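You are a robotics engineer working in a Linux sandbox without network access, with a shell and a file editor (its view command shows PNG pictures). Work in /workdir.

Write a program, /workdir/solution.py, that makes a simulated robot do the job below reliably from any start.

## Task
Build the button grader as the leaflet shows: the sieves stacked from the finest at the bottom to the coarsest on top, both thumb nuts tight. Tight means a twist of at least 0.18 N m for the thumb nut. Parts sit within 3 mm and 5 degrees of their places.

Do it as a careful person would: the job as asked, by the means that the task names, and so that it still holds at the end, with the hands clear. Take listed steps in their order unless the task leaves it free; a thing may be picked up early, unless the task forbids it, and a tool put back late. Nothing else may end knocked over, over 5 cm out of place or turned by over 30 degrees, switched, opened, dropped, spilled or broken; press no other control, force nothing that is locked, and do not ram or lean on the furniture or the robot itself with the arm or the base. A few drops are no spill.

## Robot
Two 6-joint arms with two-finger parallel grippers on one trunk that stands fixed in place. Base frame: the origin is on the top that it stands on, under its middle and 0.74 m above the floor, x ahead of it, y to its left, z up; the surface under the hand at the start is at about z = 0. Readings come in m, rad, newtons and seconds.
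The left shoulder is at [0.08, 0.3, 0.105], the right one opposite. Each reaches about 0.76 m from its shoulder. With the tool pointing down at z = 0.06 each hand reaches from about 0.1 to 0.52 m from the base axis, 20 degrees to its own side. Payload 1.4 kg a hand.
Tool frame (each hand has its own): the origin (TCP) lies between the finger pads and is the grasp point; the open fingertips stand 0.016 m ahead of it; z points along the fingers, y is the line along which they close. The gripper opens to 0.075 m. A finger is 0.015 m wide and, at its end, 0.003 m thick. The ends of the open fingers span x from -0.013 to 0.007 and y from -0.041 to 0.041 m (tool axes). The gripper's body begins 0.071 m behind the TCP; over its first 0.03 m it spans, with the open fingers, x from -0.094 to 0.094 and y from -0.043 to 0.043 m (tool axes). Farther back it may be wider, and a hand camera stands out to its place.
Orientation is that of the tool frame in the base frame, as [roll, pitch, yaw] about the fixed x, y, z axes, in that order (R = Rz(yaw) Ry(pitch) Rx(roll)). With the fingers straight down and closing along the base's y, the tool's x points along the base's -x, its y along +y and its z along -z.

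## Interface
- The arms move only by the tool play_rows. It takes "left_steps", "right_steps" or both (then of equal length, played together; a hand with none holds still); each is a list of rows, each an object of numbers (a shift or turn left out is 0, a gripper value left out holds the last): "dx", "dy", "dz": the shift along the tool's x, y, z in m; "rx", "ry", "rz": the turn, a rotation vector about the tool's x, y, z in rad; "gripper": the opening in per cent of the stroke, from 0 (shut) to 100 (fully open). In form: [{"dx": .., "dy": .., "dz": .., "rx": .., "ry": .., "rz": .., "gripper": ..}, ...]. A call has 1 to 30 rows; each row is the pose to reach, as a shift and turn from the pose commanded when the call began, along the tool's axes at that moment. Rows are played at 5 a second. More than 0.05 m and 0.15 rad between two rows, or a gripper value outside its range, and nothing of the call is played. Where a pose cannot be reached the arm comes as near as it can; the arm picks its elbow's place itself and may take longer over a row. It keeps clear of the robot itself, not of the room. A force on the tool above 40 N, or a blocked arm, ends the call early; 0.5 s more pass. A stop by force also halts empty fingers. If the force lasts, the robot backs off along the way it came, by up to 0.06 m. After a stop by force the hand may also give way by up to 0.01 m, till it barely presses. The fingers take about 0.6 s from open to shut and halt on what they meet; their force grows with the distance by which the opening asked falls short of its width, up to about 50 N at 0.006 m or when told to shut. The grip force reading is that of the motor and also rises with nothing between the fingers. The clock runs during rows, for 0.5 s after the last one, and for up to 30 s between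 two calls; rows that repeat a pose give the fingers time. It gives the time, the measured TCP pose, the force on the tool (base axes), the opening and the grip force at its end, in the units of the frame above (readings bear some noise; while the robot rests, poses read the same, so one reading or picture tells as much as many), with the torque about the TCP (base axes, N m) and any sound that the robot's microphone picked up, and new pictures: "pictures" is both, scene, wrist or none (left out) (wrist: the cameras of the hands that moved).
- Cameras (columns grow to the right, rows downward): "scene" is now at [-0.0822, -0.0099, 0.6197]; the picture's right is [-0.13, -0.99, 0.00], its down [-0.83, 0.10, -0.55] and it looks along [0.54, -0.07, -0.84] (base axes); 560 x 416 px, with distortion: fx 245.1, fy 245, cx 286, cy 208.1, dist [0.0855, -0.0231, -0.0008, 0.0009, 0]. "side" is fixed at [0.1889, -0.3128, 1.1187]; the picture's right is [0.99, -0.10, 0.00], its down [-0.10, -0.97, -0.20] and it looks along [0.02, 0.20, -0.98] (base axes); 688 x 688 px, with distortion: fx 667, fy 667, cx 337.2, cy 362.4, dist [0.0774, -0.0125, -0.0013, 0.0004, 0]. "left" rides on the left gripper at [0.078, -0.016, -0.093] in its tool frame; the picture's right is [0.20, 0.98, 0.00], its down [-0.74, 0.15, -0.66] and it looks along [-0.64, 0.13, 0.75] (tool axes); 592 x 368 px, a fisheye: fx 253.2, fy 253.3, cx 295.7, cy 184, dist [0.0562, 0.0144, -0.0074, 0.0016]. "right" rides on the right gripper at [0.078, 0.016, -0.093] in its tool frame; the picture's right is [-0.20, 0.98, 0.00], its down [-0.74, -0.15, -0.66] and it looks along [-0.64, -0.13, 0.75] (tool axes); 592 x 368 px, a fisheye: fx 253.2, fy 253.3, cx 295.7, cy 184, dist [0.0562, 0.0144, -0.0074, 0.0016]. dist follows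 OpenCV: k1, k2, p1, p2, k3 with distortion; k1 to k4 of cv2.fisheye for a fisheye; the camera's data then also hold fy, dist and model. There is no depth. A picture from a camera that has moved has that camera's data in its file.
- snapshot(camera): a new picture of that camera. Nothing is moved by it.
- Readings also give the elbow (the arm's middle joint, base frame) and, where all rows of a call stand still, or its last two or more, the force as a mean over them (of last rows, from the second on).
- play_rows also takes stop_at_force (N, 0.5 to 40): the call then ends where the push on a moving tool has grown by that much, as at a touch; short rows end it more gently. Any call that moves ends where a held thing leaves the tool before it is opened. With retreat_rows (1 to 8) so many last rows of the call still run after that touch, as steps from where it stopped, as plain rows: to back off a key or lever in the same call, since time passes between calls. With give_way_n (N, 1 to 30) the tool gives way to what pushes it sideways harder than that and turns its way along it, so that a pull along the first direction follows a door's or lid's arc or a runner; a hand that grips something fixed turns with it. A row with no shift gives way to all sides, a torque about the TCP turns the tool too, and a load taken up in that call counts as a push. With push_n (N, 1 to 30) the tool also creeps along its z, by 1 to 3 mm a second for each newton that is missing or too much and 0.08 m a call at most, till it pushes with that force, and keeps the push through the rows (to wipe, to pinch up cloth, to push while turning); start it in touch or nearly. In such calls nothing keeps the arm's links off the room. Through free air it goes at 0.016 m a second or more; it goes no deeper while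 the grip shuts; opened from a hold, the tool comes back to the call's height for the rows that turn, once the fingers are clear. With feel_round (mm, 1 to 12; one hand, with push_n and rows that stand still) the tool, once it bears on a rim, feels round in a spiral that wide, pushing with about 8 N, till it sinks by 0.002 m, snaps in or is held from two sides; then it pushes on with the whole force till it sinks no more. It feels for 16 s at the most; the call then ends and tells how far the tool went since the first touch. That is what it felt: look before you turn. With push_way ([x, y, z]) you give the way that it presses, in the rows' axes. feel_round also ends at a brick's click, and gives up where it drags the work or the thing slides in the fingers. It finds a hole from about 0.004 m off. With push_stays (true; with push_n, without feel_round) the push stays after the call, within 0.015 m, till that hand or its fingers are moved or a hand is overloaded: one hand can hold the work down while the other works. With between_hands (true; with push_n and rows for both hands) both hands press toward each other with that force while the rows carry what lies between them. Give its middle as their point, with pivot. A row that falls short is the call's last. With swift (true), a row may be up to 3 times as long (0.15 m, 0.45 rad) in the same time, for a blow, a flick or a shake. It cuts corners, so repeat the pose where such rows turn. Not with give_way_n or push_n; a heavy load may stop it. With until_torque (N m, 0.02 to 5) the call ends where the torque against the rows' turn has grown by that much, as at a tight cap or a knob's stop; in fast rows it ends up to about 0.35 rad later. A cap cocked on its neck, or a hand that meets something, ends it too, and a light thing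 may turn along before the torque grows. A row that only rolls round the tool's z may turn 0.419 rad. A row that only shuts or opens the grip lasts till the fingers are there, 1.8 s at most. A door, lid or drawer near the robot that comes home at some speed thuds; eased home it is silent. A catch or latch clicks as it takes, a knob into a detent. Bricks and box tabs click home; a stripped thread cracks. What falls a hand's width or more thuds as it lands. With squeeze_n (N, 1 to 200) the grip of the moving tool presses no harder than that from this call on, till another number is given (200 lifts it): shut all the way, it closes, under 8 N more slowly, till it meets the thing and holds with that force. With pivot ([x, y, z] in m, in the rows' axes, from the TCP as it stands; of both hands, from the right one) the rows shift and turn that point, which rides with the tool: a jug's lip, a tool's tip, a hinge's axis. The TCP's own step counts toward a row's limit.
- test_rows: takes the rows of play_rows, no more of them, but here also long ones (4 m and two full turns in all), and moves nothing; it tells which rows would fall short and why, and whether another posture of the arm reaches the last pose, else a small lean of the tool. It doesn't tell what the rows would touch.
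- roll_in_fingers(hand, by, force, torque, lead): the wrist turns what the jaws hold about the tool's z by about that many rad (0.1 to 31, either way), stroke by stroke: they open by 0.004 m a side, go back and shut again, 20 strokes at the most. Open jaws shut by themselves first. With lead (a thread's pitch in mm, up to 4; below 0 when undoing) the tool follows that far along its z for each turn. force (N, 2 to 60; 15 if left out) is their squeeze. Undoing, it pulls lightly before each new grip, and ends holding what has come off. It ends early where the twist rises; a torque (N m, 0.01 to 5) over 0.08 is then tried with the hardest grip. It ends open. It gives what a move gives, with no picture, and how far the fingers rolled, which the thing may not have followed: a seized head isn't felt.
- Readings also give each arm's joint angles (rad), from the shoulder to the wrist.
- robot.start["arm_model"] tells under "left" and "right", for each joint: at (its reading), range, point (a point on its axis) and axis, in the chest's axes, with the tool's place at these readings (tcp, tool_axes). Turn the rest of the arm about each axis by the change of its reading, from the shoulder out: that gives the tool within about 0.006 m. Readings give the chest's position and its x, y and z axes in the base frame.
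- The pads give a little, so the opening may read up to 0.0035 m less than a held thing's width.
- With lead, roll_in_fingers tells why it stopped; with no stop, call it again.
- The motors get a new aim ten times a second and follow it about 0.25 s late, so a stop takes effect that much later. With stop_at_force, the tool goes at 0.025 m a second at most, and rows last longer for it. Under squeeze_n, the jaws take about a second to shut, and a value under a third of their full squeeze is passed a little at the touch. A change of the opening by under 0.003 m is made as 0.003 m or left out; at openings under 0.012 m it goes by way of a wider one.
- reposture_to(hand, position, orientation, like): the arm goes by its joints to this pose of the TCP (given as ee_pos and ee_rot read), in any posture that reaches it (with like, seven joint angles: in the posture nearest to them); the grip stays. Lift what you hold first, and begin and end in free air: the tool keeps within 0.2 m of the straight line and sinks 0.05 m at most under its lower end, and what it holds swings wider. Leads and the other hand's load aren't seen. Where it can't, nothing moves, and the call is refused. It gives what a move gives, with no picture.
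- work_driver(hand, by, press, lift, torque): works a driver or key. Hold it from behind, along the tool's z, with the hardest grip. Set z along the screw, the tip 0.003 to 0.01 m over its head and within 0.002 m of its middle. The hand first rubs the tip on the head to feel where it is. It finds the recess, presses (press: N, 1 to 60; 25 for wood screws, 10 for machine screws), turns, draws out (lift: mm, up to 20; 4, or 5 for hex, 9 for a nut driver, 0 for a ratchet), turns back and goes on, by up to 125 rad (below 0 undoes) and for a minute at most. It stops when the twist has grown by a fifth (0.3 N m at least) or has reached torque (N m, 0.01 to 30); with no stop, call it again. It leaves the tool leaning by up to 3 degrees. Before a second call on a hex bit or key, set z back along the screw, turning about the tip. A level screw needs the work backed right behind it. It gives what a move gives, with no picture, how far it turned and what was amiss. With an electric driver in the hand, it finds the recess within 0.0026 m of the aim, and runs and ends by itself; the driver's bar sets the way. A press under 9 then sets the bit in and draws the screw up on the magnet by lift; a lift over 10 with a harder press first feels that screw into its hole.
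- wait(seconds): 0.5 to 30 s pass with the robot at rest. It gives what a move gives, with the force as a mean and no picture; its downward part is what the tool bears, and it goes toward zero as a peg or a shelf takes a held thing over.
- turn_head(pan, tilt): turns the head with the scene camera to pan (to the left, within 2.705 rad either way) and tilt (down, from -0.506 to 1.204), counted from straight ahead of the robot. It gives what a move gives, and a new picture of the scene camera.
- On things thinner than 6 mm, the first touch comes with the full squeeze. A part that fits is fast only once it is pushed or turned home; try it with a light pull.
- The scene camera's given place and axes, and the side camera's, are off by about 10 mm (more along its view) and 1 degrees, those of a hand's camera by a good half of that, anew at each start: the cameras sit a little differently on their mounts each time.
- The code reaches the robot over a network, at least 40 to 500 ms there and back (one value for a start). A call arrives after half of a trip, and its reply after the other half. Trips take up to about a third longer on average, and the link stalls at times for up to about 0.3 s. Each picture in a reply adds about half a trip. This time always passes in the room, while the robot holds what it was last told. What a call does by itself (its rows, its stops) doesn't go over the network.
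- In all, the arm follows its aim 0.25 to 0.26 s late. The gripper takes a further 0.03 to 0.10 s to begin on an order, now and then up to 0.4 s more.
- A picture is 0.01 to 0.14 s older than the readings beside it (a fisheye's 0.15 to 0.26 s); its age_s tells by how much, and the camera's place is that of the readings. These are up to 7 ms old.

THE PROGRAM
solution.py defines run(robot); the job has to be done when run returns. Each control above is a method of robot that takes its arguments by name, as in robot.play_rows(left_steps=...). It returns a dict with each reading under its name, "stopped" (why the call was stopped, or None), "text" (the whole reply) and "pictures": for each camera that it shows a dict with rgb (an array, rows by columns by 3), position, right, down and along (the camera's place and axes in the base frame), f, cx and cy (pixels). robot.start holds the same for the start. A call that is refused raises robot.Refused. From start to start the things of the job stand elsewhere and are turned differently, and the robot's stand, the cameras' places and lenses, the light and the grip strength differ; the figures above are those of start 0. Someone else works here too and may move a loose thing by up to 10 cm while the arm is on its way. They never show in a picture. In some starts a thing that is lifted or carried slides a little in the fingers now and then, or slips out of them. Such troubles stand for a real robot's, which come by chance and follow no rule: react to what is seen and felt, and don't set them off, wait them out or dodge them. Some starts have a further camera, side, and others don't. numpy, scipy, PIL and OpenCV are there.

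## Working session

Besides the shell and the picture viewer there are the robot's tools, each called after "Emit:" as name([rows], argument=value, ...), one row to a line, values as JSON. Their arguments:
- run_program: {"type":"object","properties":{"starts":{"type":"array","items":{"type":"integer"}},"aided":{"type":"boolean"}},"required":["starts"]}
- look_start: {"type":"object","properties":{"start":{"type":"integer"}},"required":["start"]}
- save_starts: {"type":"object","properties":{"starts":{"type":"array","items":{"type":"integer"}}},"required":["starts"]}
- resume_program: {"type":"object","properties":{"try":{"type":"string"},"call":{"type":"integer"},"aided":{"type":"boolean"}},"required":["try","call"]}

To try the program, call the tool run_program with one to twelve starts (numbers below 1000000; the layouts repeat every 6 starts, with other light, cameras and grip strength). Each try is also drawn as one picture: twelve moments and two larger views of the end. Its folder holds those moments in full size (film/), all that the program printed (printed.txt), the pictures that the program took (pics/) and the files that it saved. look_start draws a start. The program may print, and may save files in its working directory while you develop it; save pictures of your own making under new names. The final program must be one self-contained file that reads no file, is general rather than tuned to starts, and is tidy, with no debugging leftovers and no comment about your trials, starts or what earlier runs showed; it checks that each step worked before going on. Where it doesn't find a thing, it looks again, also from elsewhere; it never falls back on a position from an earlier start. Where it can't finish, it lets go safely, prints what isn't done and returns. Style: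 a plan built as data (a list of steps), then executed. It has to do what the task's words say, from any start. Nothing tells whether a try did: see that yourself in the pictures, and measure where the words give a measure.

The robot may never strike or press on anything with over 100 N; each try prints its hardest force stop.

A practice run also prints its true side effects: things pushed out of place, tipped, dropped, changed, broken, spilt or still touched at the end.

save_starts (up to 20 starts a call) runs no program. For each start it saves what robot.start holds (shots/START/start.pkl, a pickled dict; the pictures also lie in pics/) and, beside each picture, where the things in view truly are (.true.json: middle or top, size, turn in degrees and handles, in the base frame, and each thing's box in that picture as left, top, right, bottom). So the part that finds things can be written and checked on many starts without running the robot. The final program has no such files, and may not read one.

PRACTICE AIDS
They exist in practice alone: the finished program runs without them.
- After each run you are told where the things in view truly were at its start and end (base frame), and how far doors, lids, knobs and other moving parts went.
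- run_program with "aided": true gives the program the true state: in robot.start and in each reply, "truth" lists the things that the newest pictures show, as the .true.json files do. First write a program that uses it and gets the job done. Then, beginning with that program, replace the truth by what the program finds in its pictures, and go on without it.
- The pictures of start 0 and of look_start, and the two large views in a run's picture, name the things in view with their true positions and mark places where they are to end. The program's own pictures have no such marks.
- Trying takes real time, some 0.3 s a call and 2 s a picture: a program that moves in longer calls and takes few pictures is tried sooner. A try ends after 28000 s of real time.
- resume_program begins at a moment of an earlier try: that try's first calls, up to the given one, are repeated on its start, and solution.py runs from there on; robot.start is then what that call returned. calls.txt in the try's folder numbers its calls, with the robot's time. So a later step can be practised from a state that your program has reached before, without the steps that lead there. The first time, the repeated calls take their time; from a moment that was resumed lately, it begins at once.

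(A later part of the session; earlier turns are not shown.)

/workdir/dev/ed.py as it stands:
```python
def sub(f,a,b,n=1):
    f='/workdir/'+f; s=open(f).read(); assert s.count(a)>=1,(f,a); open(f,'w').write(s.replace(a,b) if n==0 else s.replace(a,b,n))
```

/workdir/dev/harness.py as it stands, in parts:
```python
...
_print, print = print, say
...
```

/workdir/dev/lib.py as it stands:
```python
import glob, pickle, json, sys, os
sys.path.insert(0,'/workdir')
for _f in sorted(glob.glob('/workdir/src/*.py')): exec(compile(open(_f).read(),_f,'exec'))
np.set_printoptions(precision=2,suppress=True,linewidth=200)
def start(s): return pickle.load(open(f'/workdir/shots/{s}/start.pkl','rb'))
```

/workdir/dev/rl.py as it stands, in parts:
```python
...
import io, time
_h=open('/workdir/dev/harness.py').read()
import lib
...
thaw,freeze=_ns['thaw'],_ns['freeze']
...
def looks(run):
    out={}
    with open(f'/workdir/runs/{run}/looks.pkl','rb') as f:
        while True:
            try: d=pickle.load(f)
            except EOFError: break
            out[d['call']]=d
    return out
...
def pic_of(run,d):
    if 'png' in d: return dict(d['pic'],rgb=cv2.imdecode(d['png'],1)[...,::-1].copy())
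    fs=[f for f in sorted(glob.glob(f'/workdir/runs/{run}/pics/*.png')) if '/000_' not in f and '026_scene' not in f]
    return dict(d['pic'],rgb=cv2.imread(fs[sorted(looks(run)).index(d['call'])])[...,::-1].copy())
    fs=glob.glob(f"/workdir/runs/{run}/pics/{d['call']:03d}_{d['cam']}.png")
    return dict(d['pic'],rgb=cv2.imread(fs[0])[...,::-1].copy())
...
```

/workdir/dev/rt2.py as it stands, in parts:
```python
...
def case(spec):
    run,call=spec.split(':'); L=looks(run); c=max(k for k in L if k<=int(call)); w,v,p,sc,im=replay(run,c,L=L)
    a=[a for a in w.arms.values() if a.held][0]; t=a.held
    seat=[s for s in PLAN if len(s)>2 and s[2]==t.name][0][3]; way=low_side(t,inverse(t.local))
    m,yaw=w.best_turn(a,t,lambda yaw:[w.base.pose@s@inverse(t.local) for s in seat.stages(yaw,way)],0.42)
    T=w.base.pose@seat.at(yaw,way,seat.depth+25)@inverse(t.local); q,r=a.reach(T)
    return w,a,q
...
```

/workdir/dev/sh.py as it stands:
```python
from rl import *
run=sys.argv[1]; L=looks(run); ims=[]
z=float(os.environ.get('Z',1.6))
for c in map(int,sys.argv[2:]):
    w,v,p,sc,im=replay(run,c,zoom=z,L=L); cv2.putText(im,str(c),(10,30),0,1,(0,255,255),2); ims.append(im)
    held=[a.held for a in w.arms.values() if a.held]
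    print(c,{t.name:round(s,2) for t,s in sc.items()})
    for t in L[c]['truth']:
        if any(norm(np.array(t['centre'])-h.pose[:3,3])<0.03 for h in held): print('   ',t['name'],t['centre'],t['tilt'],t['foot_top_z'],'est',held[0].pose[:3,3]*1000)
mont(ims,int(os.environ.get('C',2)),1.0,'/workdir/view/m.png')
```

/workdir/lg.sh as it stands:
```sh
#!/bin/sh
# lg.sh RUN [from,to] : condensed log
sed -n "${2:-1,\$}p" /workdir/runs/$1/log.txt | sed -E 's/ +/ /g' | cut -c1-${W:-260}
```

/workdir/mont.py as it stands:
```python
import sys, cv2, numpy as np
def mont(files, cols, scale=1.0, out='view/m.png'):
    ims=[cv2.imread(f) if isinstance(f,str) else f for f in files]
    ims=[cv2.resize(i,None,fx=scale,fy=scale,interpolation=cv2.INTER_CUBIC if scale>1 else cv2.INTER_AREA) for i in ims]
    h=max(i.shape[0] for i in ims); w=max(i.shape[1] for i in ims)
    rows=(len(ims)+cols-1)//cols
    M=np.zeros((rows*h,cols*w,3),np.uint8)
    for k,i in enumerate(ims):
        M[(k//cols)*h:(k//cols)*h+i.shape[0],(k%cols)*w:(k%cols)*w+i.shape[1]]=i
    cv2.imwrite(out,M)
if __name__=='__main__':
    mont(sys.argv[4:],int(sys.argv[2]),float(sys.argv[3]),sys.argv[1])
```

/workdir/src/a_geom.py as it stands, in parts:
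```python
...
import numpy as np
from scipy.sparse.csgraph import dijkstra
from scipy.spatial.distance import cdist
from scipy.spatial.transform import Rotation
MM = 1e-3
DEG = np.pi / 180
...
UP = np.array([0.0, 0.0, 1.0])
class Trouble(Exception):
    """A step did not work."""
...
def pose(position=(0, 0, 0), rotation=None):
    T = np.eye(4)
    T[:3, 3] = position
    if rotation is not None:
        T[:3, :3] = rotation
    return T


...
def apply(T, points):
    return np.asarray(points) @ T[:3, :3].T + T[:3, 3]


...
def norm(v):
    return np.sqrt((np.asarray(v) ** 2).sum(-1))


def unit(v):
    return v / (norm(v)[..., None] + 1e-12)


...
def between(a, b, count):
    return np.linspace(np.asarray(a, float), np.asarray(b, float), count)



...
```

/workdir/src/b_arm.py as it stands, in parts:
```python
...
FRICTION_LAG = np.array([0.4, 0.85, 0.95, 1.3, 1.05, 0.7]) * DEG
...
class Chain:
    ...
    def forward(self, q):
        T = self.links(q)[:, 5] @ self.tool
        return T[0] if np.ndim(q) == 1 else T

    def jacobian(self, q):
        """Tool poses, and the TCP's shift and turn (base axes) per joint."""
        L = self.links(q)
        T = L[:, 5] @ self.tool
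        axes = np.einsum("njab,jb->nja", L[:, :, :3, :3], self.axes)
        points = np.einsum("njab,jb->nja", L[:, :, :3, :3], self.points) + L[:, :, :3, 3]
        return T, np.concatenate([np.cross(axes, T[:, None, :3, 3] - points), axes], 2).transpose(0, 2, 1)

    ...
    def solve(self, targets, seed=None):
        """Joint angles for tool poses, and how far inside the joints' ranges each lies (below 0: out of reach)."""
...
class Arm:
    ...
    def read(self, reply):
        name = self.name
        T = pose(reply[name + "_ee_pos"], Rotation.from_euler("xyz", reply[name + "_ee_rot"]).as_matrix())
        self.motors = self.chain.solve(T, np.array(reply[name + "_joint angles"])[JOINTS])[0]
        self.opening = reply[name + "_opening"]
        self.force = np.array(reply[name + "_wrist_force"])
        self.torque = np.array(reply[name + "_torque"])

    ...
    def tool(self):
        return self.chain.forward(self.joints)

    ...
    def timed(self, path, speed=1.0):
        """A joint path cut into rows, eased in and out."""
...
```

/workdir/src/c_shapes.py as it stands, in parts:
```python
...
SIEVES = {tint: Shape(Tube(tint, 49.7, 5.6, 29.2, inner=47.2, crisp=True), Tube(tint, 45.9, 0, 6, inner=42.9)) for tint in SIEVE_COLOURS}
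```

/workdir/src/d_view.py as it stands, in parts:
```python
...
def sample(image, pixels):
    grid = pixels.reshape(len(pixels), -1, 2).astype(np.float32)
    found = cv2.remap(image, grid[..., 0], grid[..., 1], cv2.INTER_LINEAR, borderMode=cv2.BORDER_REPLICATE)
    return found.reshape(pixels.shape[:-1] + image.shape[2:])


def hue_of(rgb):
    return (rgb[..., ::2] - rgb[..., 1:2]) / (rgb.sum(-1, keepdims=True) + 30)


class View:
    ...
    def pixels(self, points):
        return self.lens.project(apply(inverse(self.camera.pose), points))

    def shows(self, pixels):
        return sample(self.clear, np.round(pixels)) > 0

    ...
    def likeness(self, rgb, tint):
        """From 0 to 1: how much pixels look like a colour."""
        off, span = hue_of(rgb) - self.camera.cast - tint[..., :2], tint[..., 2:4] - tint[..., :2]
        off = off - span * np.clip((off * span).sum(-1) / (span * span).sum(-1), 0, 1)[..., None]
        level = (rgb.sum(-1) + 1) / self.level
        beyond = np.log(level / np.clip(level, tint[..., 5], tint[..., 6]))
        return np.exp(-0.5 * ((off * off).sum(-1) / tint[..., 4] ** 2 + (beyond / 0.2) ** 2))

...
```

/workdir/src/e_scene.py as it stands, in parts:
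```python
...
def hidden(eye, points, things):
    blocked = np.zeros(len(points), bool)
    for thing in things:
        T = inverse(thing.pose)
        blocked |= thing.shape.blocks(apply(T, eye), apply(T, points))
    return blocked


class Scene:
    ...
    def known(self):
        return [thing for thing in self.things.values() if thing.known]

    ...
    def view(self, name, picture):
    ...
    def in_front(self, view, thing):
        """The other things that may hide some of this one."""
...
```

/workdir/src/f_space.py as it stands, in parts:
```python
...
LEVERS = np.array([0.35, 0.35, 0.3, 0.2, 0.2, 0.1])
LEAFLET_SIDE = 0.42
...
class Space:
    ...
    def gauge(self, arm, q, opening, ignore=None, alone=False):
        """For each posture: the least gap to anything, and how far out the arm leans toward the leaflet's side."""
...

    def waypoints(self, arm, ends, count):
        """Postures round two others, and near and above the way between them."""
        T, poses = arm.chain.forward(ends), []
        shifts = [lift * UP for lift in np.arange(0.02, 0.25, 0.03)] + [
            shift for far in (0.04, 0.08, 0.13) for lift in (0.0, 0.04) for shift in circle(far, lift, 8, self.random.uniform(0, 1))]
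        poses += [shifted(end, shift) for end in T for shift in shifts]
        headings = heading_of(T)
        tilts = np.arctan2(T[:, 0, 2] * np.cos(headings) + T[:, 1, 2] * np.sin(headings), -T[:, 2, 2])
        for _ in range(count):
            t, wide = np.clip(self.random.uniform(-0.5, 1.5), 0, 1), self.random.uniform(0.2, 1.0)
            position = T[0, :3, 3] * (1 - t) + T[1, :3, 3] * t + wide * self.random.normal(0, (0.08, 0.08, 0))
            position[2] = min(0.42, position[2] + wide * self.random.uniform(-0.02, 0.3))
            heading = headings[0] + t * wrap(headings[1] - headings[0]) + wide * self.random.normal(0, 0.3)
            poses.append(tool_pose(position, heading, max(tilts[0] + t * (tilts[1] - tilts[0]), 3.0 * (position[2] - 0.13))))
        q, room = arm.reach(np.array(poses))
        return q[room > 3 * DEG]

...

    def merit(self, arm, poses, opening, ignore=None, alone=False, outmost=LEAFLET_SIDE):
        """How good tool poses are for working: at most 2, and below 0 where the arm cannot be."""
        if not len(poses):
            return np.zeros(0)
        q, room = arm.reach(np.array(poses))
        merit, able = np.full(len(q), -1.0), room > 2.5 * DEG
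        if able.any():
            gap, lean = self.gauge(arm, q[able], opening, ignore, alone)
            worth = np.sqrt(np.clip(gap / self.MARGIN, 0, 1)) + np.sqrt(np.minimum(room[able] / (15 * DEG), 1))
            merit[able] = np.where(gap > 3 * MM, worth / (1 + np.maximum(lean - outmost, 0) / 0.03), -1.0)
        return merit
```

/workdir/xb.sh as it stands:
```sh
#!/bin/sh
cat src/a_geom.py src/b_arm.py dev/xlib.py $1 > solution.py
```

```bash
cd /workdir && cp -r src dev/src_bak2 && cat > /tmp/e.py <<'EOF'
import sys; sys.path.insert(0,'/workdir/dev')
from ed import sub
s=open('/workdir/src/f_space.py').read()
a=s.index('    def waypoints(self'); b=s.index('    def merit(self')
new='''    def sprouts(self, arm, nodes, goals):
        """A short step from each posture: toward its goal, upward, or by chance, mostly without turning the tool."""
        count = len(nodes)
        kind = self.random.uniform(size=(count, 1))
        shift = unit(self.random.normal(size=(count, 3)) + 6 * UP * (kind < 0.45)) * self.random.uniform(0.015, 0.05, (count, 1))
        spin = self.random.normal(0, (0.05, 0.05, 0.15), (count, 3)) * (self.random.uniform(size=(count, 1)) < 0.5)
        steps = np.linalg.solve(arm.chain.jacobian(nodes)[1], np.hstack([shift, spin])[..., None])[..., 0]
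        steps = np.where(kind < 0.2, goals - nodes, steps)
        steps = steps / np.maximum(1, norm(steps * LEVERS) / 0.07)[:, None]
        return np.clip(nodes + steps, np.minimum(nodes, arm.chain.low + arm.error + 4 * DEG),
                       np.maximum(nodes, arm.chain.high + arm.error - 4 * DEG))

    def route(self, arm, goal, opening):
        """A joint path from where the arm is to a posture, with as wide a margin as can be had."""
        for rounds, margin in ((16, self.MARGIN), (30, 0.7 * self.MARGIN), (60, 0.5 * self.MARGIN)):
            path = self.search(arm, np.array([arm.joints, goal]), opening, rounds, margin)
            if path:
                return path
        raise Trouble(f"there is no clear way for the {arm.name} hand")

    def search(self, arm, ends, opening, rounds, margin):
        """Grow a tree of free postures from each end till the two can be joined."""
        gaps, leans = self.gauge(arm, ends, opening)

        def free(q):
            gap, lean = self.gauge(arm, q, opening)
            needed = np.minimum(margin, (np.minimum(gaps - 2 * MM, 0.7 * margin) + 0.05 * cdist(q * LEVERS, ends * LEVERS)).min(1))
            return (gap > needed) & (lean < max(LEAFLET_SIDE, leans.max() + 0.01))

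        def passable(a, b):
            way = between(a, b, int(3 + norm((a - b) * LEVERS) / 0.012))
            return free(way[2::4]).all() and free(way).all()

        def shortened(path):
            if len(path) == 1:
                return []
            far = next(k for k in range(len(path) - 1, 0, -1) if k == 1 or passable(path[0], path[k]))
            return [path[far]] + shortened(path[far:])

        def branch(k):
            return [nodes[k]] + (branch(parents[k]) if k > 1 else [])

        nodes, parents, sides, tries = ends, np.arange(2), np.arange(2), np.zeros(2)
        for _ in range(rounds):
            apart = cdist(nodes * LEVERS, nodes * LEVERS) + 9 * (sides[:, None] == sides)
            for _ in range(min(4, len(nodes) - 1)):
                a, b = np.unravel_index((apart * (1 + tries[:, None] + tries)).argmin(), apart.shape)
                if passable(nodes[a], nodes[b]):
                    return shortened((branch(a)[::-1] + branch(b))[::1 - 2 * sides[a]])
                tries[[a, b]] += 1
            places = arm.chain.forward(nodes)[:, :3, 3]
            chance = np.exp(-apart.min(1) / 0.15) / (cdist(places, places) < 0.03).sum(1) ** 3.0
            picks = self.random.choice(len(nodes), 40, p=chance / np.bincount(sides, chance)[sides] / 2)
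            new = self.sprouts(arm, nodes[picks], nodes[apart[picks].argmin(1)])
            for share in (1.0, 0.33, 0.67):
                sound = free(share * new + (1 - share) * nodes[picks]) if len(new) else slice(None)
                picks, new = picks[sound], new[sound]
            nodes, parents, sides = np.vstack([nodes, new]), np.r_[parents, picks], np.r_[sides, sides[picks]]
            tries = np.r_[tries, np.zeros(len(new))]
        return None

'''
open('/workdir/src/f_space.py','w').write(s[:a]+new+s[b:])
sub('src/a_geom.py','from scipy.sparse.csgraph import dijkstra\n','')
EOF
python3 /tmp/e.py; python3 dev/rt2.py 019_start1:102 019_start4:268 019_start2:201 019_start4:244 | grep -v "^ held\|gauge"
```

```text
019_start1:102 left yellow base [ 0.238 -0.072  0.000] 82.13202749237496 foot [0.060 0.300] range [-148.000  -88.000    2.000  -88.000    2.000 -118.000] [173.000 118.000 175.000  88.000 178.000 118.000]
 from [0.333 0.209 0.079] h -30 tilt 28 q [17, -11, 127, 37, 83, -12]
 to [ 0.189 -0.086  0.089] h -68 tilt 31 q [74, 12, 102, 35, 96, 3]
  ok 0.3500235080718994
     [0.318 0.117 0.212] h -36 tilt 32 q [35, -8, 95, 61, 90, 0]
     [ 0.286 -0.050  0.210] h -68 tilt 31 q [57, 15, 71, 63, 87, -11]
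     [ 0.214 -0.078  0.135] h -68 tilt 31 q [69, 11, 93, 45, 94, -1]
     [ 0.189 -0.086  0.089] h -68 tilt 31 q [74, 12, 102, 35, 96, 3]
019_start4:268 right blue base [0.330 0.087 0.000] 97.74883480373776 foot [ 0.060 -0.300] range [-148.000  -88.000    2.000  -88.000    2.000 -118.000] [173.000 118.000 175.000  88.000 178.000 118.000]
 from [ 0.453 -0.059  0.075] h 44 tilt 23 q [31, 31, 76, 50, 85, -13]
 to [0.280 0.090 0.159] h 83 tilt 25 q [60, 27, 64, 65, 84, -22]
  ok 0.6447210311889648
     [ 0.305 -0.055  0.320] h 44 tilt 37 q [45, 7, 54, 82, 91, 1]
     [0.154 0.064 0.258] h 58 tilt 25 q [74, 16, 55, 82, 91, 17]
     [0.280 0.090 0.159] h 83 tilt 25 q [60, 27, 64, 65, 84, -22]
019_start2:201 right green base [ 0.274 -0.061 -0.000] 89.69721533980548 foot [ 0.060 -0.300] range [-148.000  -88.000    2.000  -88.000    2.000 -118.000] [173.000 118.000 175.000  88.000 178.000 118.000]
 from [ 0.236 -0.379  0.086] h -60 tilt 30 q [-15, -32, 138, 52, 111, 41]
 to [ 0.227 -0.040  0.112] h 60 tilt 30 q [60, -10, 119, 41, 94, -2]
  ok 0.5309956073760986
     [ 0.291 -0.243  0.268] h -12 tilt 36 q [22, -19, 89, 79, 109, 29]
     [ 0.233 -0.081  0.311] h 79 tilt 32 q [52, -6, 68, 86, 84, -28]
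     [ 0.227 -0.040  0.112] h 60 tilt 30 q [60, -10, 119, 41, 94, -2]
019_start4:244 right blue base [0.330 0.087 0.000] 97.75800242673802 foot [ 0.060 -0.300] range [-148.000  -88.000    2.000  -88.000    2.000 -118.000] [173.000 118.000 175.000  88.000 178.000 118.000]
 from [ 0.454 -0.059  0.075] h 45 tilt 23 q [30, 32, 76, 50, 84, -13]
 to [0.279 0.090 0.163] h 83 tilt 23 q [61, 28, 61, 67, 85, -22]
  ok 0.30577778816223145
     [ 0.408 -0.038  0.205] h 65 tilt 27 q [34, 29, 50, 78, 75, -27]
     [0.321 0.115 0.273] h 85 tilt 36 q [61, 40, 19, 82, 91, -30]
     [0.299 0.086 0.208] h 98 tilt 24 q [60, 27, 53, 72, 87, -39]
     [0.279 0.090 0.163] h 83 tilt 23 q [61, 28, 61, 67, 85, -22]
```

```bash
cd /workdir && cat > dev/rt3.py <<'EOF'
from rt2 import *
for spec in sys.argv[1:]:
    w,a,q=case(spec); ts=[];ls=[];gs=[]
    for seed in range(12):
        w.space.random=np.random.default_rng(seed); t0=time.time()
        try:
            p=w.space.route(a,q,a.opening); ts.append(time.time()-t0); P=a.timed(p,0.7); ls.append(len(P)); gs.append(w.space.gauge(a,P,a.opening)[0].min()*1000)
        except Trouble: print('FAIL')
    print(spec,np.round(ts,1).tolist(),ls,np.round(gs).astype(int).tolist())
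EOF
python3 dev/rt3.py 019_start1:102 019_start4:268 019_start2:201 019_start4:244
```

```text
019_start1:102 [0.5, 0.7, 0.5, 0.5, 0.5, 0.5, 0.4, 0.6, 0.8, 0.4, 0.5, 0.6] [38, 33, 29, 34, 29, 31, 29, 34, 38, 28, 29, 26] [18, 17, 18, 18, 18, 18, 18, 18, 18, 18, 18, 17]
019_start4:268 [0.4, 0.4, 0.5, 0.3, 0.5, 0.5, 0.3, 0.5, 0.4, 0.8, 0.3, 0.3] [34, 28, 20, 29, 38, 24, 24, 35, 23, 41, 22, 25] [21, 22, 22, 21, 18, 21, 21, 23, 20, 23, 22, 18]
019_start2:201 [0.8, 1.0, 0.8, 0.5, 0.7, 0.4, 0.6, 0.7, 0.6, 0.9, 0.6, 0.9] [46, 45, 48, 36, 48, 42, 42, 44, 40, 46, 42, 57] [19, 19, 19, 19, 17, 18, 19, 19, 19, 19, 19, 19]
019_start4:244 [0.4, 0.5, 0.5, 0.5, 0.5, 0.3, 0.3, 0.4, 0.7, 0.5, 0.5, 0.3] [32, 22, 34, 29, 32, 36, 20, 30, 20, 31, 22, 19] [23, 23, 20, 21, 20, 23, 21, 22, 21, 22, 22, 23]
```

```bash
cd /workdir && ./lg.sh 019_start2 | sed -n '/STEP 10/,$p' | cut -c1-250
```

```text
[596 1080s] STEP 10 put the lid on t=1080 pics=121 cpu=136 real=1491
[596 1080s] chose 5.72 right 150.0 [-6.4 0.0 28.1 0.0 0.0 0.0]
[600 1089s] look right lid:0.91 | base [-7.8 -0.6 0.3] tilt 0.2/0 yaw -0.7; lid [-10.3 -0.9 -0.3] tilt 0.1/0;
[603 1093s] look right lid:0.87 | base [-7.8 -0.6 0.3] tilt 0.2/0 yaw -0.7; lid [-10.0 -1.1 -0.3] tilt 0.1/0;
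[606 1097s] look right lid:0.36 | base [-7.7 -0.6 0.3] tilt 0.2/0 yaw -0.7; lid [-9.9 -1.0 -0.4] tilt 0.1/0;
[606 1097s] Trying to put the lid on: the lid is no longer where it was.
[609 1100s] look scene base:0.82 green:0.55 pan:0.29 lid:0.99 | base [-7.8 -2.2 0.3] tilt 0.2/0 yaw -0.7; lid [-11.2 -2.9 -0.4] tilt 0.0/0;
[609 1100s] chose 5.83 right 150.0 [-6.4 0.0 28.1 0.0 0.0 0.0]
[612 1105s] look right lid:0.90 | base [-7.8 -2.2 0.3] tilt 0.2/0 yaw -0.7; lid [-11.3 -2.0 -0.4] tilt 0.0/0;
[615 1109s] look right lid:0.91 washer 2:0.60 | base [-7.8 -2.2 0.3] tilt 0.2/0 yaw -0.7; lid [-11.1 -2.0 -0.4] tilt 0.1/0;
[618 1112s] look right lid:0.43 | base [-7.8 -2.2 0.3] tilt 0.2/0 yaw -0.7; lid [-11.2 -2.0 -0.4] tilt 0.1/0;
[618 1112s] Trying to put the lid on: the lid is no longer where it was.
[621 1116s] look scene base:0.82 green:0.50 pan:0.31 lid:0.98 | base [-7.8 -2.5 0.3] tilt 0.2/0 yaw -0.6; lid [-11.7 -2.5 -0.4] tilt 0.0/0;
[621 1116s] chose 6.1 right 145.0 [-7.3 0.0 27.5 0.0 0.0 0.0]
[624 1121s] look right lid:0.90 | base [-7.8 -2.5 0.3] tilt 0.2/0 yaw -0.6; lid [-11.5 -2.6 -0.4] tilt 0.0/0;
[627 1125s] look right lid:0.62 | base [-7.8 -2.5 0.3] tilt 0.2/0 yaw -0.6; lid [-11.3 -2.9 -0.4] tilt 0.0/0;
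[630 1128s] look right lid:0.06 washer 2:0.56 | base [-7.8 -2.5 0.3] tilt 0.2/0 yaw -0.6; lid [-11.4 -3.0 -0.4] tilt 0.0/0;
[630 1128s] Trying to put the lid on: the lid is no longer where it was.
[633 1132s] look scene base:0.84 green:0.50 pan:0.29 lid:0.94 | base [-7.8 -2.6 0.3] tilt 0.2/0 yaw -0.5; lid [-11.1 -2.7 -0.4] tilt 0.0/0;
[633 1132s] chose 6.19 right 140.0 [-8.1 0.0 26.9 0.0 0.0 0.0]
[636 1136s] look right lid:0.84 | base [-7.9 -2.6 0.3] tilt 0.2/0 yaw -0.5; lid [-11.6 -2.8 -0.4] tilt 0.0/0;
[639 1140s] look right lid:0.25 | base [-7.9 -2.6 0.3] tilt 0.2/0 yaw -0.5; lid [-11.6 -2.9 -0.4] tilt 0.0/0;
[639 1140s] Trying to put the lid on: the lid is no longer where it was.
[641 1142s] look scene base:0.83 green:0.50 pan:0.29 lid:1.00 | base [-7.9 -2.7 0.3] tilt 0.2/0 yaw -0.5; lid [-11.7 -2.5 -0.4] tilt 0.0/0;
[641 1142s] chose 6.45 right 155.0 [-5.5 0.0 28.7 0.0 0.0 0.0]
[644 1147s] look right lid:0.88 | base [-7.9 -2.8 0.3] tilt 0.2/0 yaw -0.5; lid [-11.9 -2.4 -0.4] tilt 0.0/0;
[647 1151s] look right lid:0.88 | base [-7.9 -2.8 0.3] tilt 0.2/0 yaw -0.5; lid [-11.9 -2.8 -0.4] tilt 0.1/0;
[650 1154s] look right lid:0.75 | base [-7.9 -2.8 0.3] tilt 0.2/0 yaw -0.5; lid [-11.6 -3.2 -0.4] tilt 0.1/0;
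[656 1163s] look right lid:0.76 | lid [-10.6 -4.3 0.6] tilt 1.3/2; base [-7.9 -2.8 0.3] tilt 0.2/0 yaw -0.5;
[659 1173s] look right base:0.84 orange:0.45 red:0.50 lid:0.74 | lid [-8.5 -5.1 1.1] tilt 7.6/8; base [-8.0 -2.8 0.3] tilt 0.2/0 yaw -0.7;
[662 1176s] look right base:0.87 orange:0.47 red:0.48 lid:0.75 | lid [-8.3 -4.7 1.2] tilt 5.2/5; base [-8.0 -2.9 0.3] tilt 0.2/0 yaw -0.8;
[662 1176s] hover [ 1.0 -1.5 1.5 0.4 0.1 -0.3]
[665 1180s] look right base:0.83 orange:0.47 red:0.60 lid:0.77 | lid [-8.7 -4.6 0.9] tilt 5.8/6; base [-8.0 -2.8 0.3] tilt 0.2/0 yaw -0.8;
[665 1180s] hover [-1.0 0.3 0.3 0.6 0.7 0.1]
[666 1183s] down [ 0.4 0.7 -1.0 0.0 0.1 0.1]
[670 1189s] drawn [-0.2 0.3 -1.5 -0.6 -0.7 0.7]
[674 1194s] look right base:0.82 orange:0.48 lid:0.77 | base [-7.9 -2.5 0.3] tilt 0.2/0 yaw -0.9; lid [-8.0 -3.8 0.8] tilt 0.3/0;
[674 1194s] sits [-0.1 3.2 1.4] 0.45 1.79 0.77
[685 1212s] look right base:0.80 blue:0.59 orange:0.55 red:0.47 lid:0.79 | base [-8.5 -2.2 0.3] tilt 0.2/0 yaw -1.2; lid [-8.4 -4.4 0.4] tilt 0.4/0;
[685 1212s] sits [-1.1 2.1 1.0] 0.26 1.2 0.79
[688 1217s] END t=1217 pics=145 cpu=147 real=1742
```

```bash
cd /workdir && cat dev/vis.py && python3 dev/sh.py 019_start2 606 630 639 650
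```

```text
from lib import *
from mont import mont
TRUE={'grader base':['base'],'catch pan':['pan'],'sieve':list(SIEVE_COLOURS),'grader lid':['lid'],'clamp bar':['bar'],'rubber washer':['washer 1','washer 2'],'thumb nut':['nut 1','nut 2']}
def truth_of(things):
    out={}; n={}
    for t in things:
        if t['name'] in TRUE:
            k=n.get(t['name'],0); n[t['name']]=k+1; out[TRUE[t['name']][k]]=t
    return out
def true_pose(t): return flat(t['centre'][0],t['centre'][1],t['foot_top_z'][0],t['yaw']*DEG)
def errs(scene,tr):
    o={}
    for t in scene.known():
        c=apply(t.pose,UP*t.shape.height/2)
        o[t.name]=min([(c-v['centre'])*1000 for k,v in tr.items() if k.split()[0]==t.name.split()[0]],key=norm,default=np.zeros(3))
    return o
def overlay(scene,view,rgb,zoom=2,mask=True,things=None,gamma=1.0):
    im=(255*(rgb[...,::-1]/255)**gamma).astype(np.uint8); im=cv2.resize(im,None,fx=zoom,fy=zoom,interpolation=cv2.INTER_CUBIC)
    if mask:
        c,_=cv2.findContours(cv2.resize(view.clear,None,fx=zoom,fy=zoom,interpolation=cv2.INTER_NEAREST),cv2.RETR_LIST,cv2.CHAIN_APPROX_NONE); cv2.drawContours(im,c,-1,(255,0,255),1)
    for t in things or scene.known():
        tr=Trace(view,t,scene.in_front(view,t) if isinstance(t,Thing) else [])
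        if len(tr.pixels)==0: continue
        off,ok=view.edges(tr.pixels,tr.normals,tr.marks,2.0); ok=((ok>0)&(np.abs(off)<1.2)).any(1)
        for p,k,m in zip(tr.pixels,ok,tr.marks[:,7]): cv2.circle(im,tuple(np.round((p+0.5)*zoom-0.5).astype(int).tolist()),1,((255,255,0) if m==1 else (0,255,0)) if k else (0,0,255),-1)
    return im
def fresh(st):
    arms={h:Arm(h,st) for h in HANDS}; return arms,Scene(arms)
606 {'lid': np.float64(0.36), 'nut 2': np.float64(0.98), 'washer 2': np.float64(0.78)}
630 {'lid': np.float64(0.06), 'nut 2': np.float64(0.99), 'washer 2': np.float64(0.56)}
639 {'lid': np.float64(0.25), 'nut 2': np.float64(0.94), 'washer 2': np.float64(0.78)}
650 {'lid': np.float64(0.75), 'nut 2': np.float64(0.96), 'washer 2': np.float64(0.85)}
```

View /workdir/view/m.png

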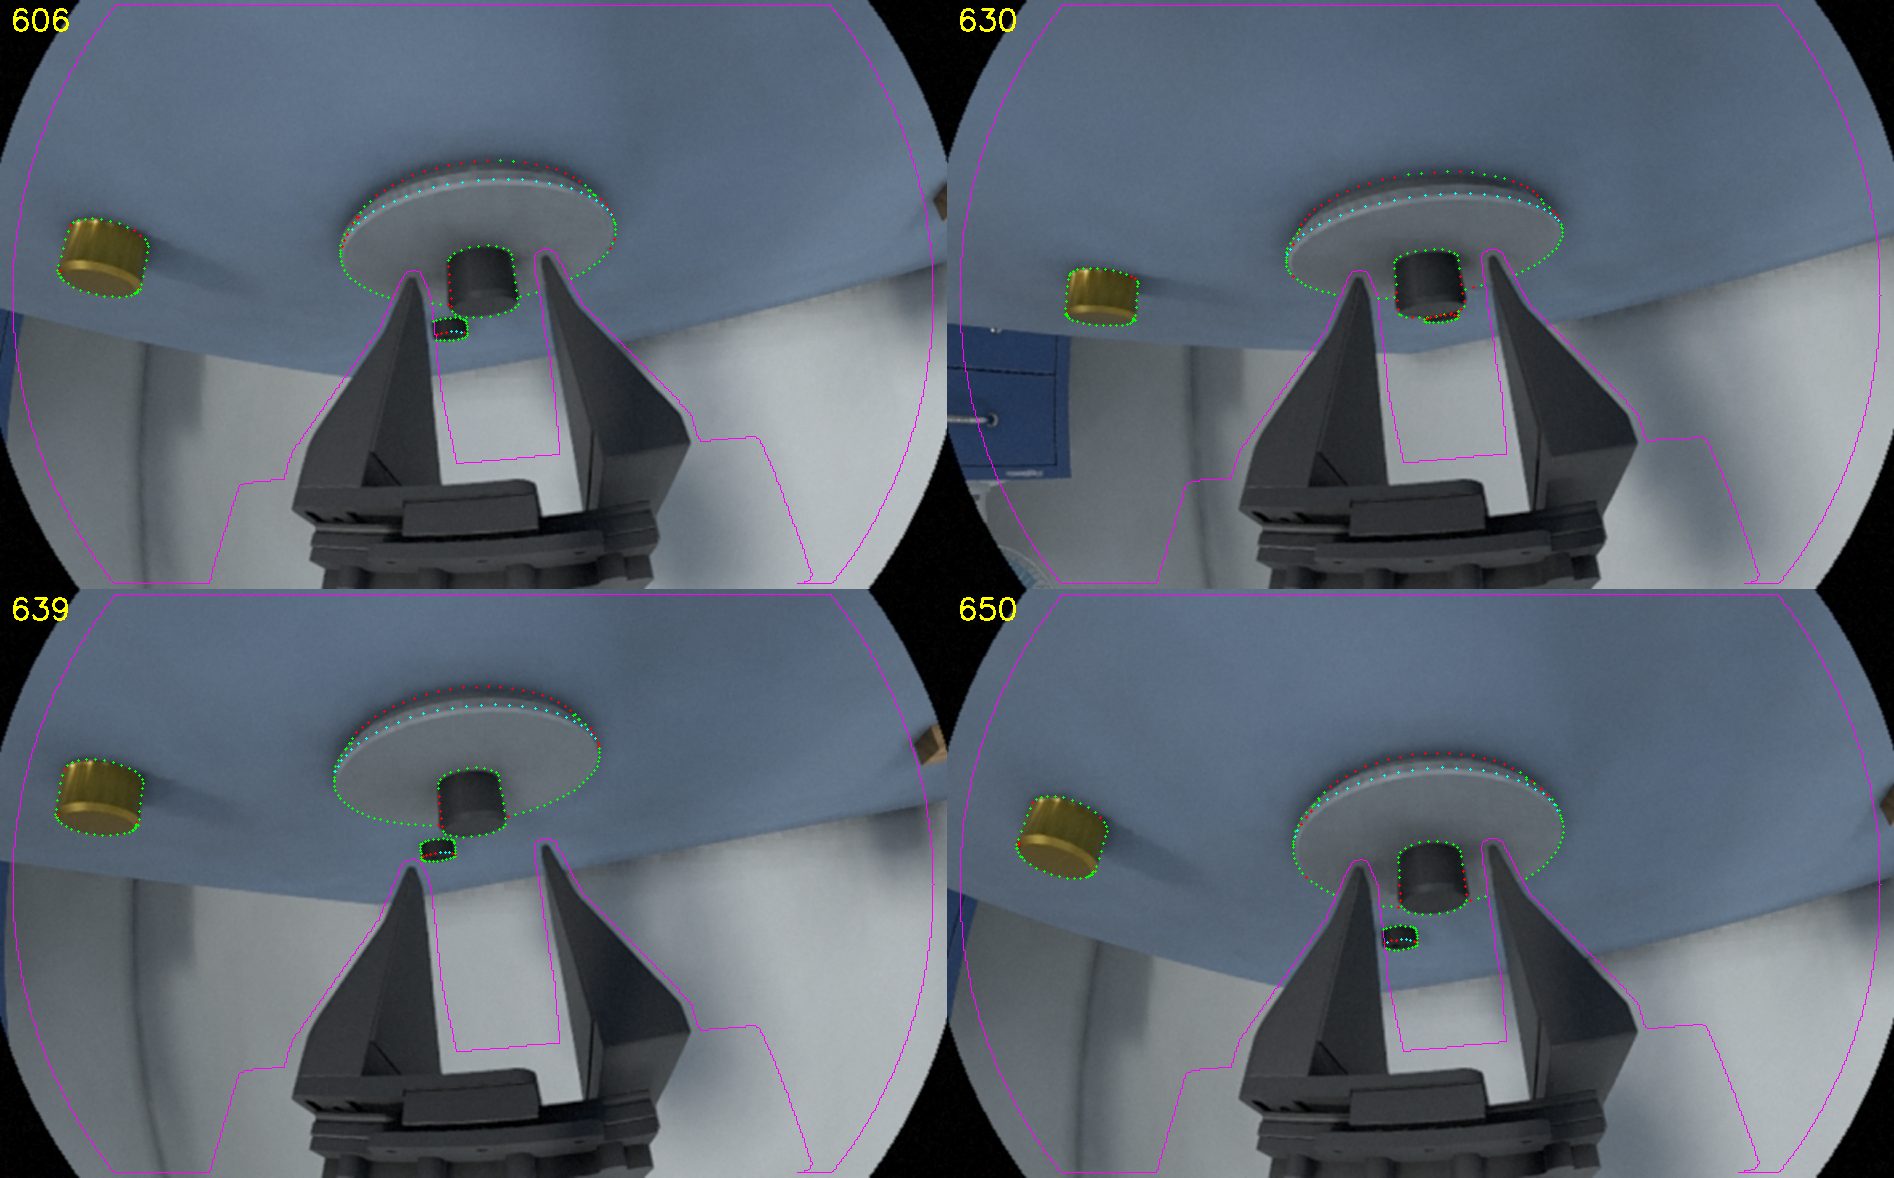

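```bash
cd /workdir && cat > dev/col2.py <<'EOF'
from rl import *
np.set_printoptions(precision=3,floatmode='fixed',suppress=True,linewidth=200)
import collections
out=collections.defaultdict(list)
for run in sys.argv[1:]:
    L=looks(run)
    for c in list(L)[4::2]:
        d=L[c]; w=thaw(d['state']); p=pic_of(run,d); v=w.scene.view(d['cam'],p); eye=v.camera.pose[:3,3]
        for t in w.scene.known():
            if t.name in SIEVES: continue
            for k,s in enumerate(t.shape.solids):
                if s.top>0.1: continue
                pts=apply(t.pose,s.face); px=v.pixels(pts); seen=v.shows(px)&~hidden(eye,pts,w.scene.in_front(v,t)+[t])
                if seen.mean()>0.4 and np.ptp(px,axis=0).min()>6 and unit(eye-pts.mean(0))[2]>0.2:
                    rgb=sample(v.rgb,px[seen]); out[t.name.split()[0],k,run].append(np.r_[np.median(hue_of(rgb)-v.camera.cast,0),np.median(rgb.sum(-1))/v.level,v.likeness(rgb,s.tint).mean()])
for k in sorted(out):
    a=np.array(out[k]); print(k,len(a),*[np.percentile(a[:,j],[5,50,95]) for j in range(4)])
EOF
python3 dev/col2.py 019_start1 019_start2 019_start4 018_start0
```

```text
('bar', 0, '018_start0') 14 [0.043 0.066 0.075] [-0.095 -0.090 -0.055] [0.908 0.992 1.065] [0.588 0.818 0.981]
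('bar', 0, '019_start1') 41 [0.052 0.070 0.073] [-0.100 -0.096 -0.076] [0.796 0.965 1.198] [0.674 0.979 0.990]
('bar', 0, '019_start2') 21 [0.057 0.070 0.074] [-0.094 -0.090 -0.066] [0.779 0.896 1.059] [0.662 0.972 0.994]
('bar', 0, '019_start4') 20 [0.022 0.067 0.075] [-0.088 -0.075 -0.020] [0.914 1.033 1.107] [0.448 0.925 0.986]
('base', 0, '019_start1') 4 [-0.083 -0.079 -0.060] [-0.020 -0.015 -0.009] [0.356 0.505 0.803] [0.442 0.735 0.796]
('base', 0, '019_start2') 11 [-0.076 -0.064 -0.056] [-0.020 -0.017 -0.011] [0.376 0.435 0.627] [0.381 0.453 0.724]
('base', 0, '019_start4') 4 [-0.066 -0.060 -0.053] [-0.025 -0.018 -0.011] [0.488 0.604 0.843] [0.265 0.359 0.377]
('base', 1, '018_start0') 9 [-0.112 -0.073 -0.061] [-0.033 -0.018 -0.013] [0.247 0.388 0.421] [0.503 0.637 0.777]
('base', 1, '019_start1') 14 [-0.089 -0.075 -0.063] [-0.022 -0.016 -0.006] [0.327 0.415 0.628] [0.475 0.632 0.867]
('base', 1, '019_start2') 23 [-0.092 -0.072 -0.061] [-0.038 -0.021 -0.008] [0.337 0.414 0.504] [0.393 0.528 0.750]
('base', 1, '019_start4') 16 [-0.095 -0.065 -0.057] [-0.041 -0.026 -0.009] [0.338 0.436 0.540] [0.297 0.442 0.614]
('lid', 0, '018_start0') 6 [-0.030 -0.028 -0.027] [0.025 0.026 0.026] [1.016 1.160 1.186] [0.870 0.947 0.970]
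('lid', 0, '019_start1') 24 [-0.037 -0.030 -0.028] [0.019 0.024 0.027] [0.745 0.848 1.011] [0.419 0.894 0.979]
('lid', 0, '019_start2') 28 [-0.031 -0.029 -0.026] [0.020 0.025 0.027] [0.803 0.952 1.034] [0.895 0.937 0.966]
('lid', 0, '019_start4') 7 [-0.025 -0.024 -0.013] [0.009 0.018 0.026] [0.876 0.972 1.013] [0.689 0.915 0.957]
('lid', 2, '018_start0') 1 [-0.037 -0.037 -0.037] [0.039 0.039 0.039] [0.494 0.494 0.494] [0.164 0.164 0.164]
('lid', 2, '019_start1') 14 [-0.041 -0.021 -0.018] [0.015 0.019 0.045] [0.303 0.441 0.793] [0.043 0.374 0.957]
('lid', 2, '019_start2') 20 [-0.024 -0.021 -0.015] [0.008 0.017 0.022] [0.407 0.433 0.585] [0.015 0.342 0.515]
('lid', 2, '019_start4') 2 [-0.022 -0.017 -0.012] [0.009 0.014 0.020] [0.458 0.694 0.931] [0.016 0.156 0.297]
('nut', 0, '018_start0') 2 [0.069 0.071 0.072] [-0.194 -0.179 -0.164] [0.685 0.956 1.228] [0.864 0.901 0.938]
('nut', 0, '019_start1') 11 [0.045 0.057 0.076] [-0.232 -0.183 -0.051] [0.505 0.972 1.012] [0.417 0.965 0.995]
('nut', 0, '019_start2') 14 [0.046 0.061 0.074] [-0.226 -0.177 -0.126] [0.545 0.581 0.836] [0.884 0.961 0.993]
('nut', 0, '019_start4') 2 [0.055 0.065 0.076] [-0.154 -0.148 -0.142] [0.794 0.857 0.920] [0.610 0.757 0.904]
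('pan', 0, '018_start0') 4 [-0.031 -0.001  0.041] [-0.190 -0.060  0.014] [0.523 0.761 0.856] [0.059 0.289 0.631]
('pan', 0, '019_start1') 9 [-0.046 -0.030  0.004] [-0.042  0.024  0.054] [0.744 0.855 1.259] [0.172 0.880 0.916]
('pan', 0, '019_start2') 14 [-0.032 -0.012  0.050] [-0.188 -0.027  0.036] [0.587 0.809 1.079] [0.001 0.426 0.934]
('pan', 0, '019_start4') 6 [-0.028 -0.021 -0.016] [0.002 0.019 0.027] [0.758 1.031 1.149] [0.515 0.857 0.931]
('pan', 1, '018_start0') 7 [-0.026 -0.019 -0.013] [-0.004  0.004  0.018] [0.630 0.731 0.857] [0.369 0.456 0.867]
('pan', 1, '019_start1') 8 [-0.032 -0.030 -0.014] [-0.004  0.025  0.030] [0.626 1.010 1.277] [0.343 0.922 0.945]
('pan', 1, '019_start2') 2 [-0.029 -0.028 -0.027] [0.022 0.023 0.023] [0.656 0.749 0.842] [0.891 0.902 0.913]
('pan', 1, '019_start4') 3 [-0.031 -0.017 -0.009] [-0.006  0.013  0.025] [0.659 0.787 0.998] [0.341 0.867 0.933]
('pan', 2, '018_start0') 10 [-0.065 -0.017  0.002] [-0.067  0.001  0.016] [0.461 0.641 0.826] [0.114 0.399 0.849]
('pan', 2, '019_start1') 7 [-0.033 -0.031 -0.024] [0.010 0.025 0.029] [0.658 1.068 1.347] [0.678 0.911 0.952]
('pan', 2, '019_start2') 2 [-0.030 -0.029 -0.029] [0.022 0.023 0.024] [0.615 0.728 0.841] [0.889 0.910 0.931]
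('pan', 2, '019_start4') 3 [-0.032 -0.020 -0.004] [-0.027  0.015  0.026] [0.593 0.889 1.014] [0.389 0.874 0.946]
('washer', 0, '019_start1') 10 [-0.041 -0.018 -0.015] [0.015 0.018 0.047] [0.219 0.278 0.586] [0.447 0.925 0.965]
('washer', 0, '019_start2') 8 [-0.025 -0.016 -0.014] [0.014 0.016 0.022] [0.221 0.268 0.317] [0.845 0.980 0.990]
('washer', 0, '019_start4') 3 [-0.023 -0.016 -0.014] [0.015 0.016 0.030] [0.195 0.250 0.253] [0.769 0.927 0.946]
```

```bash
cd /workdir && python3 - <<'EOF'
import sys; sys.path.insert(0,'dev')
from lib import *
import collections
for run in ('020_start0','020_start3'):
    out=pickle.load(open(f'runs/{run}/x2.pkl','rb')); B=collections.defaultdict(list); A=collections.defaultdict(list)
    for tag,aims,before,lag,after in out:
        if tag[0]=='B': B[tag[2:]].append((after-before)*tag[1]/DEG)
        else: A[tag[1:]].append((after-(aims[-1]-tag[1]*FRICTION_LAG))*tag[1]/DEG)
    print(run)
    for k,v in B.items(): print('B',k,np.mean(v,0),np.std(v,0))
    for k,v in A.items(): print('A',k,np.mean(v,0),np.std(v,0))
EOF
```

```text
020_start0
B (1, 1.0) [ 0.04  0.05 -0.04  0.03 -0.04 -0.02] [0.08 0.02 0.05 0.05 0.1  0.1 ]
B (1, 1.25) [ 0.03  0.06  0.09  0.04 -0.07 -0.02] [0.09 0.05 0.25 0.02 0.07 0.11]
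B (1, 1.5) [-0.    0.07  0.05  0.08  0.07  0.08] [0.16 0.08 0.08 0.04 0.15 0.12]
B (1, 1.75) [-0.03  0.16  0.11  0.21  0.14  0.06] [0.13 0.19 0.14 0.11 0.08 0.06]
B (1, 2.0) [-0.04  0.19  0.39  0.24  0.12  0.05] [0.23 0.15 0.21 0.1  0.07 0.09]
B (1, 2.5) [0.33 0.78 0.62 0.91 0.77 0.56] [0.09 0.19 0.17 0.14 0.16 0.11]
B (2, 1.0) [ 0.02 -0.01  0.08 -0.03 -0.03  0.1 ] [0.08 0.07 0.22 0.1  0.1  0.11]
B (2, 1.25) [0.12 0.24 0.41 0.26 0.17 0.08] [0.1  0.18 0.63 0.22 0.12 0.1 ]
B (2, 1.5) [0.12 0.19 0.56 0.17 0.29 0.22] [0.07 0.12 0.48 0.16 0.22 0.06]
B (2, 1.75) [0.15 0.51 0.46 0.67 0.5  0.34] [0.04 0.21 0.37 0.15 0.17 0.15]
B (2, 2.0) [0.2  0.58 0.82 0.71 0.59 0.4 ] [0.21 0.35 0.31 0.27 0.2  0.18]
B (2, 2.5) [0.1  0.81 0.99 1.19 1.03 0.46] [0.15 0.33 0.37 0.15 0.19 0.13]
A (1, 1, 0.6) [ 0.18 -0.19 -0.17 -0.2  -0.2  -0.12] [0.14 0.28 0.52 0.27 0.06 0.09]
A (1, 2, 0.6) [-0.04 -0.08 -0.45  0.08 -0.4  -0.29] [0.22 0.33 0.45 0.17 0.08 0.19]
A (1, 2, 1.5) [ 0.31 -0.   -0.22 -0.19 -0.28  0.05] [0.28 0.23 0.32 0.22 0.14 0.3 ]
A (1, 4, 1.5) [-0.16 -0.23  0.03 -0.19 -0.39 -0.38] [0.29 0.2  0.31 0.29 0.19 0.2 ]
A (-1, 1, 0.6) [ 0.2   0.03  0.18 -0.28  0.04  0.21] [0.2  0.16 0.27 0.18 0.15 0.1 ]
A (-1, 2, 0.6) [ 0.14 -0.04  0.36 -0.23 -0.05 -0.  ] [0.12 0.18 0.19 0.11 0.06 0.23]
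A (-1, 2, 1.5) [ 0.15  0.22  0.49 -0.43 -0.18 -0.01] [0.38 0.42 0.55 0.23 0.13 0.33]
A (-1, 4, 1.5) [ 0.1   0.2   0.38 -0.32 -0.08 -0.09] [0.08 0.15 0.38 0.27 0.1  0.17]
020_start3
B (1, 1.0) [-0.06 -0.02  0.04 -0.03 -0.04 -0.03] [0.16 0.03 0.06 0.03 0.12 0.06]
B (1, 1.25) [ 0.05  0.02  0.27  0.   -0.08 -0.05] [0.11 0.06 0.34 0.06 0.06 0.06]
B (1, 1.5) [ 0.03  0.06 -0.04  0.11  0.02  0.  ] [0.2  0.05 0.06 0.1  0.06 0.06]
B (1, 1.75) [ 0.14  0.2   0.25  0.12 -0.01 -0.02] [0.17 0.29 0.44 0.13 0.06 0.08]
B (1, 2.0) [0.12 0.1  0.55 0.11 0.14 0.11] [0.2  0.13 0.39 0.05 0.1  0.09]
B (1, 2.5) [0.21 0.84 0.69 0.9  0.7  0.34] [0.08 0.2  0.42 0.18 0.14 0.28]
B (2, 1.0) [ 0.07  0.05  0.07  0.06 -0.01 -0.08] [0.2  0.07 0.09 0.08 0.04 0.07]
B (2, 1.25) [0.08 0.08 0.38 0.15 0.08 0.05] [0.33 0.09 0.31 0.2  0.09 0.1 ]
B (2, 1.5) [0.2  0.17 0.55 0.26 0.19 0.15] [0.18 0.18 0.6  0.33 0.16 0.12]
B (2, 1.75) [0.18 0.29 0.81 0.47 0.34 0.19] [0.27 0.16 0.48 0.26 0.23 0.27]
B (2, 2.0) [0.08 0.47 1.3  0.68 0.46 0.14] [0.1  0.2  0.56 0.23 0.11 0.15]
B (2, 2.5) [0.24 0.84 0.95 1.25 0.98 0.5 ] [0.4  0.1  0.21 0.33 0.14 0.05]
A (1, 1, 0.6) [ 0.21  0.17 -0.17 -0.33 -0.17 -0.29] [0.29 0.39 0.53 0.24 0.16 0.2 ]
A (1, 2, 0.6) [ 0.36  0.04 -0.08 -0.44 -0.07 -0.13] [0.33 0.32 0.4  0.25 0.2  0.21]
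A (1, 2, 1.5) [ 0.12  0.13  0.23 -0.51 -0.33 -0.72] [0.23 0.29 0.41 0.22 0.17 0.2 ]
A (1, 4, 1.5) [ 0.23  0.07 -0.13 -0.35 -0.19 -0.46] [0.13 0.16 0.44 0.28 0.07 0.07]
A (-1, 1, 0.6) [-0.49  0.16 -0.1   0.08 -0.36 -0.13] [0.14 0.11 0.35 0.13 0.04 0.18]
A (-1, 2, 0.6) [-0.37 -0.15  0.16 -0.01 -0.44 -0.19] [0.25 0.13 0.24 0.12 0.16 0.18]
A (-1, 2, 1.5) [-0.58  0.5  -0.08  0.03 -0.7  -0.54] [0.26 0.22 0.18 0.26 0.19 0.23]
A (-1, 4, 1.5) [-0.42  0.31 -0.04  0.03 -0.4  -0.28] [0.17 0.26 0.4  0.25 0.11 0.18]
```

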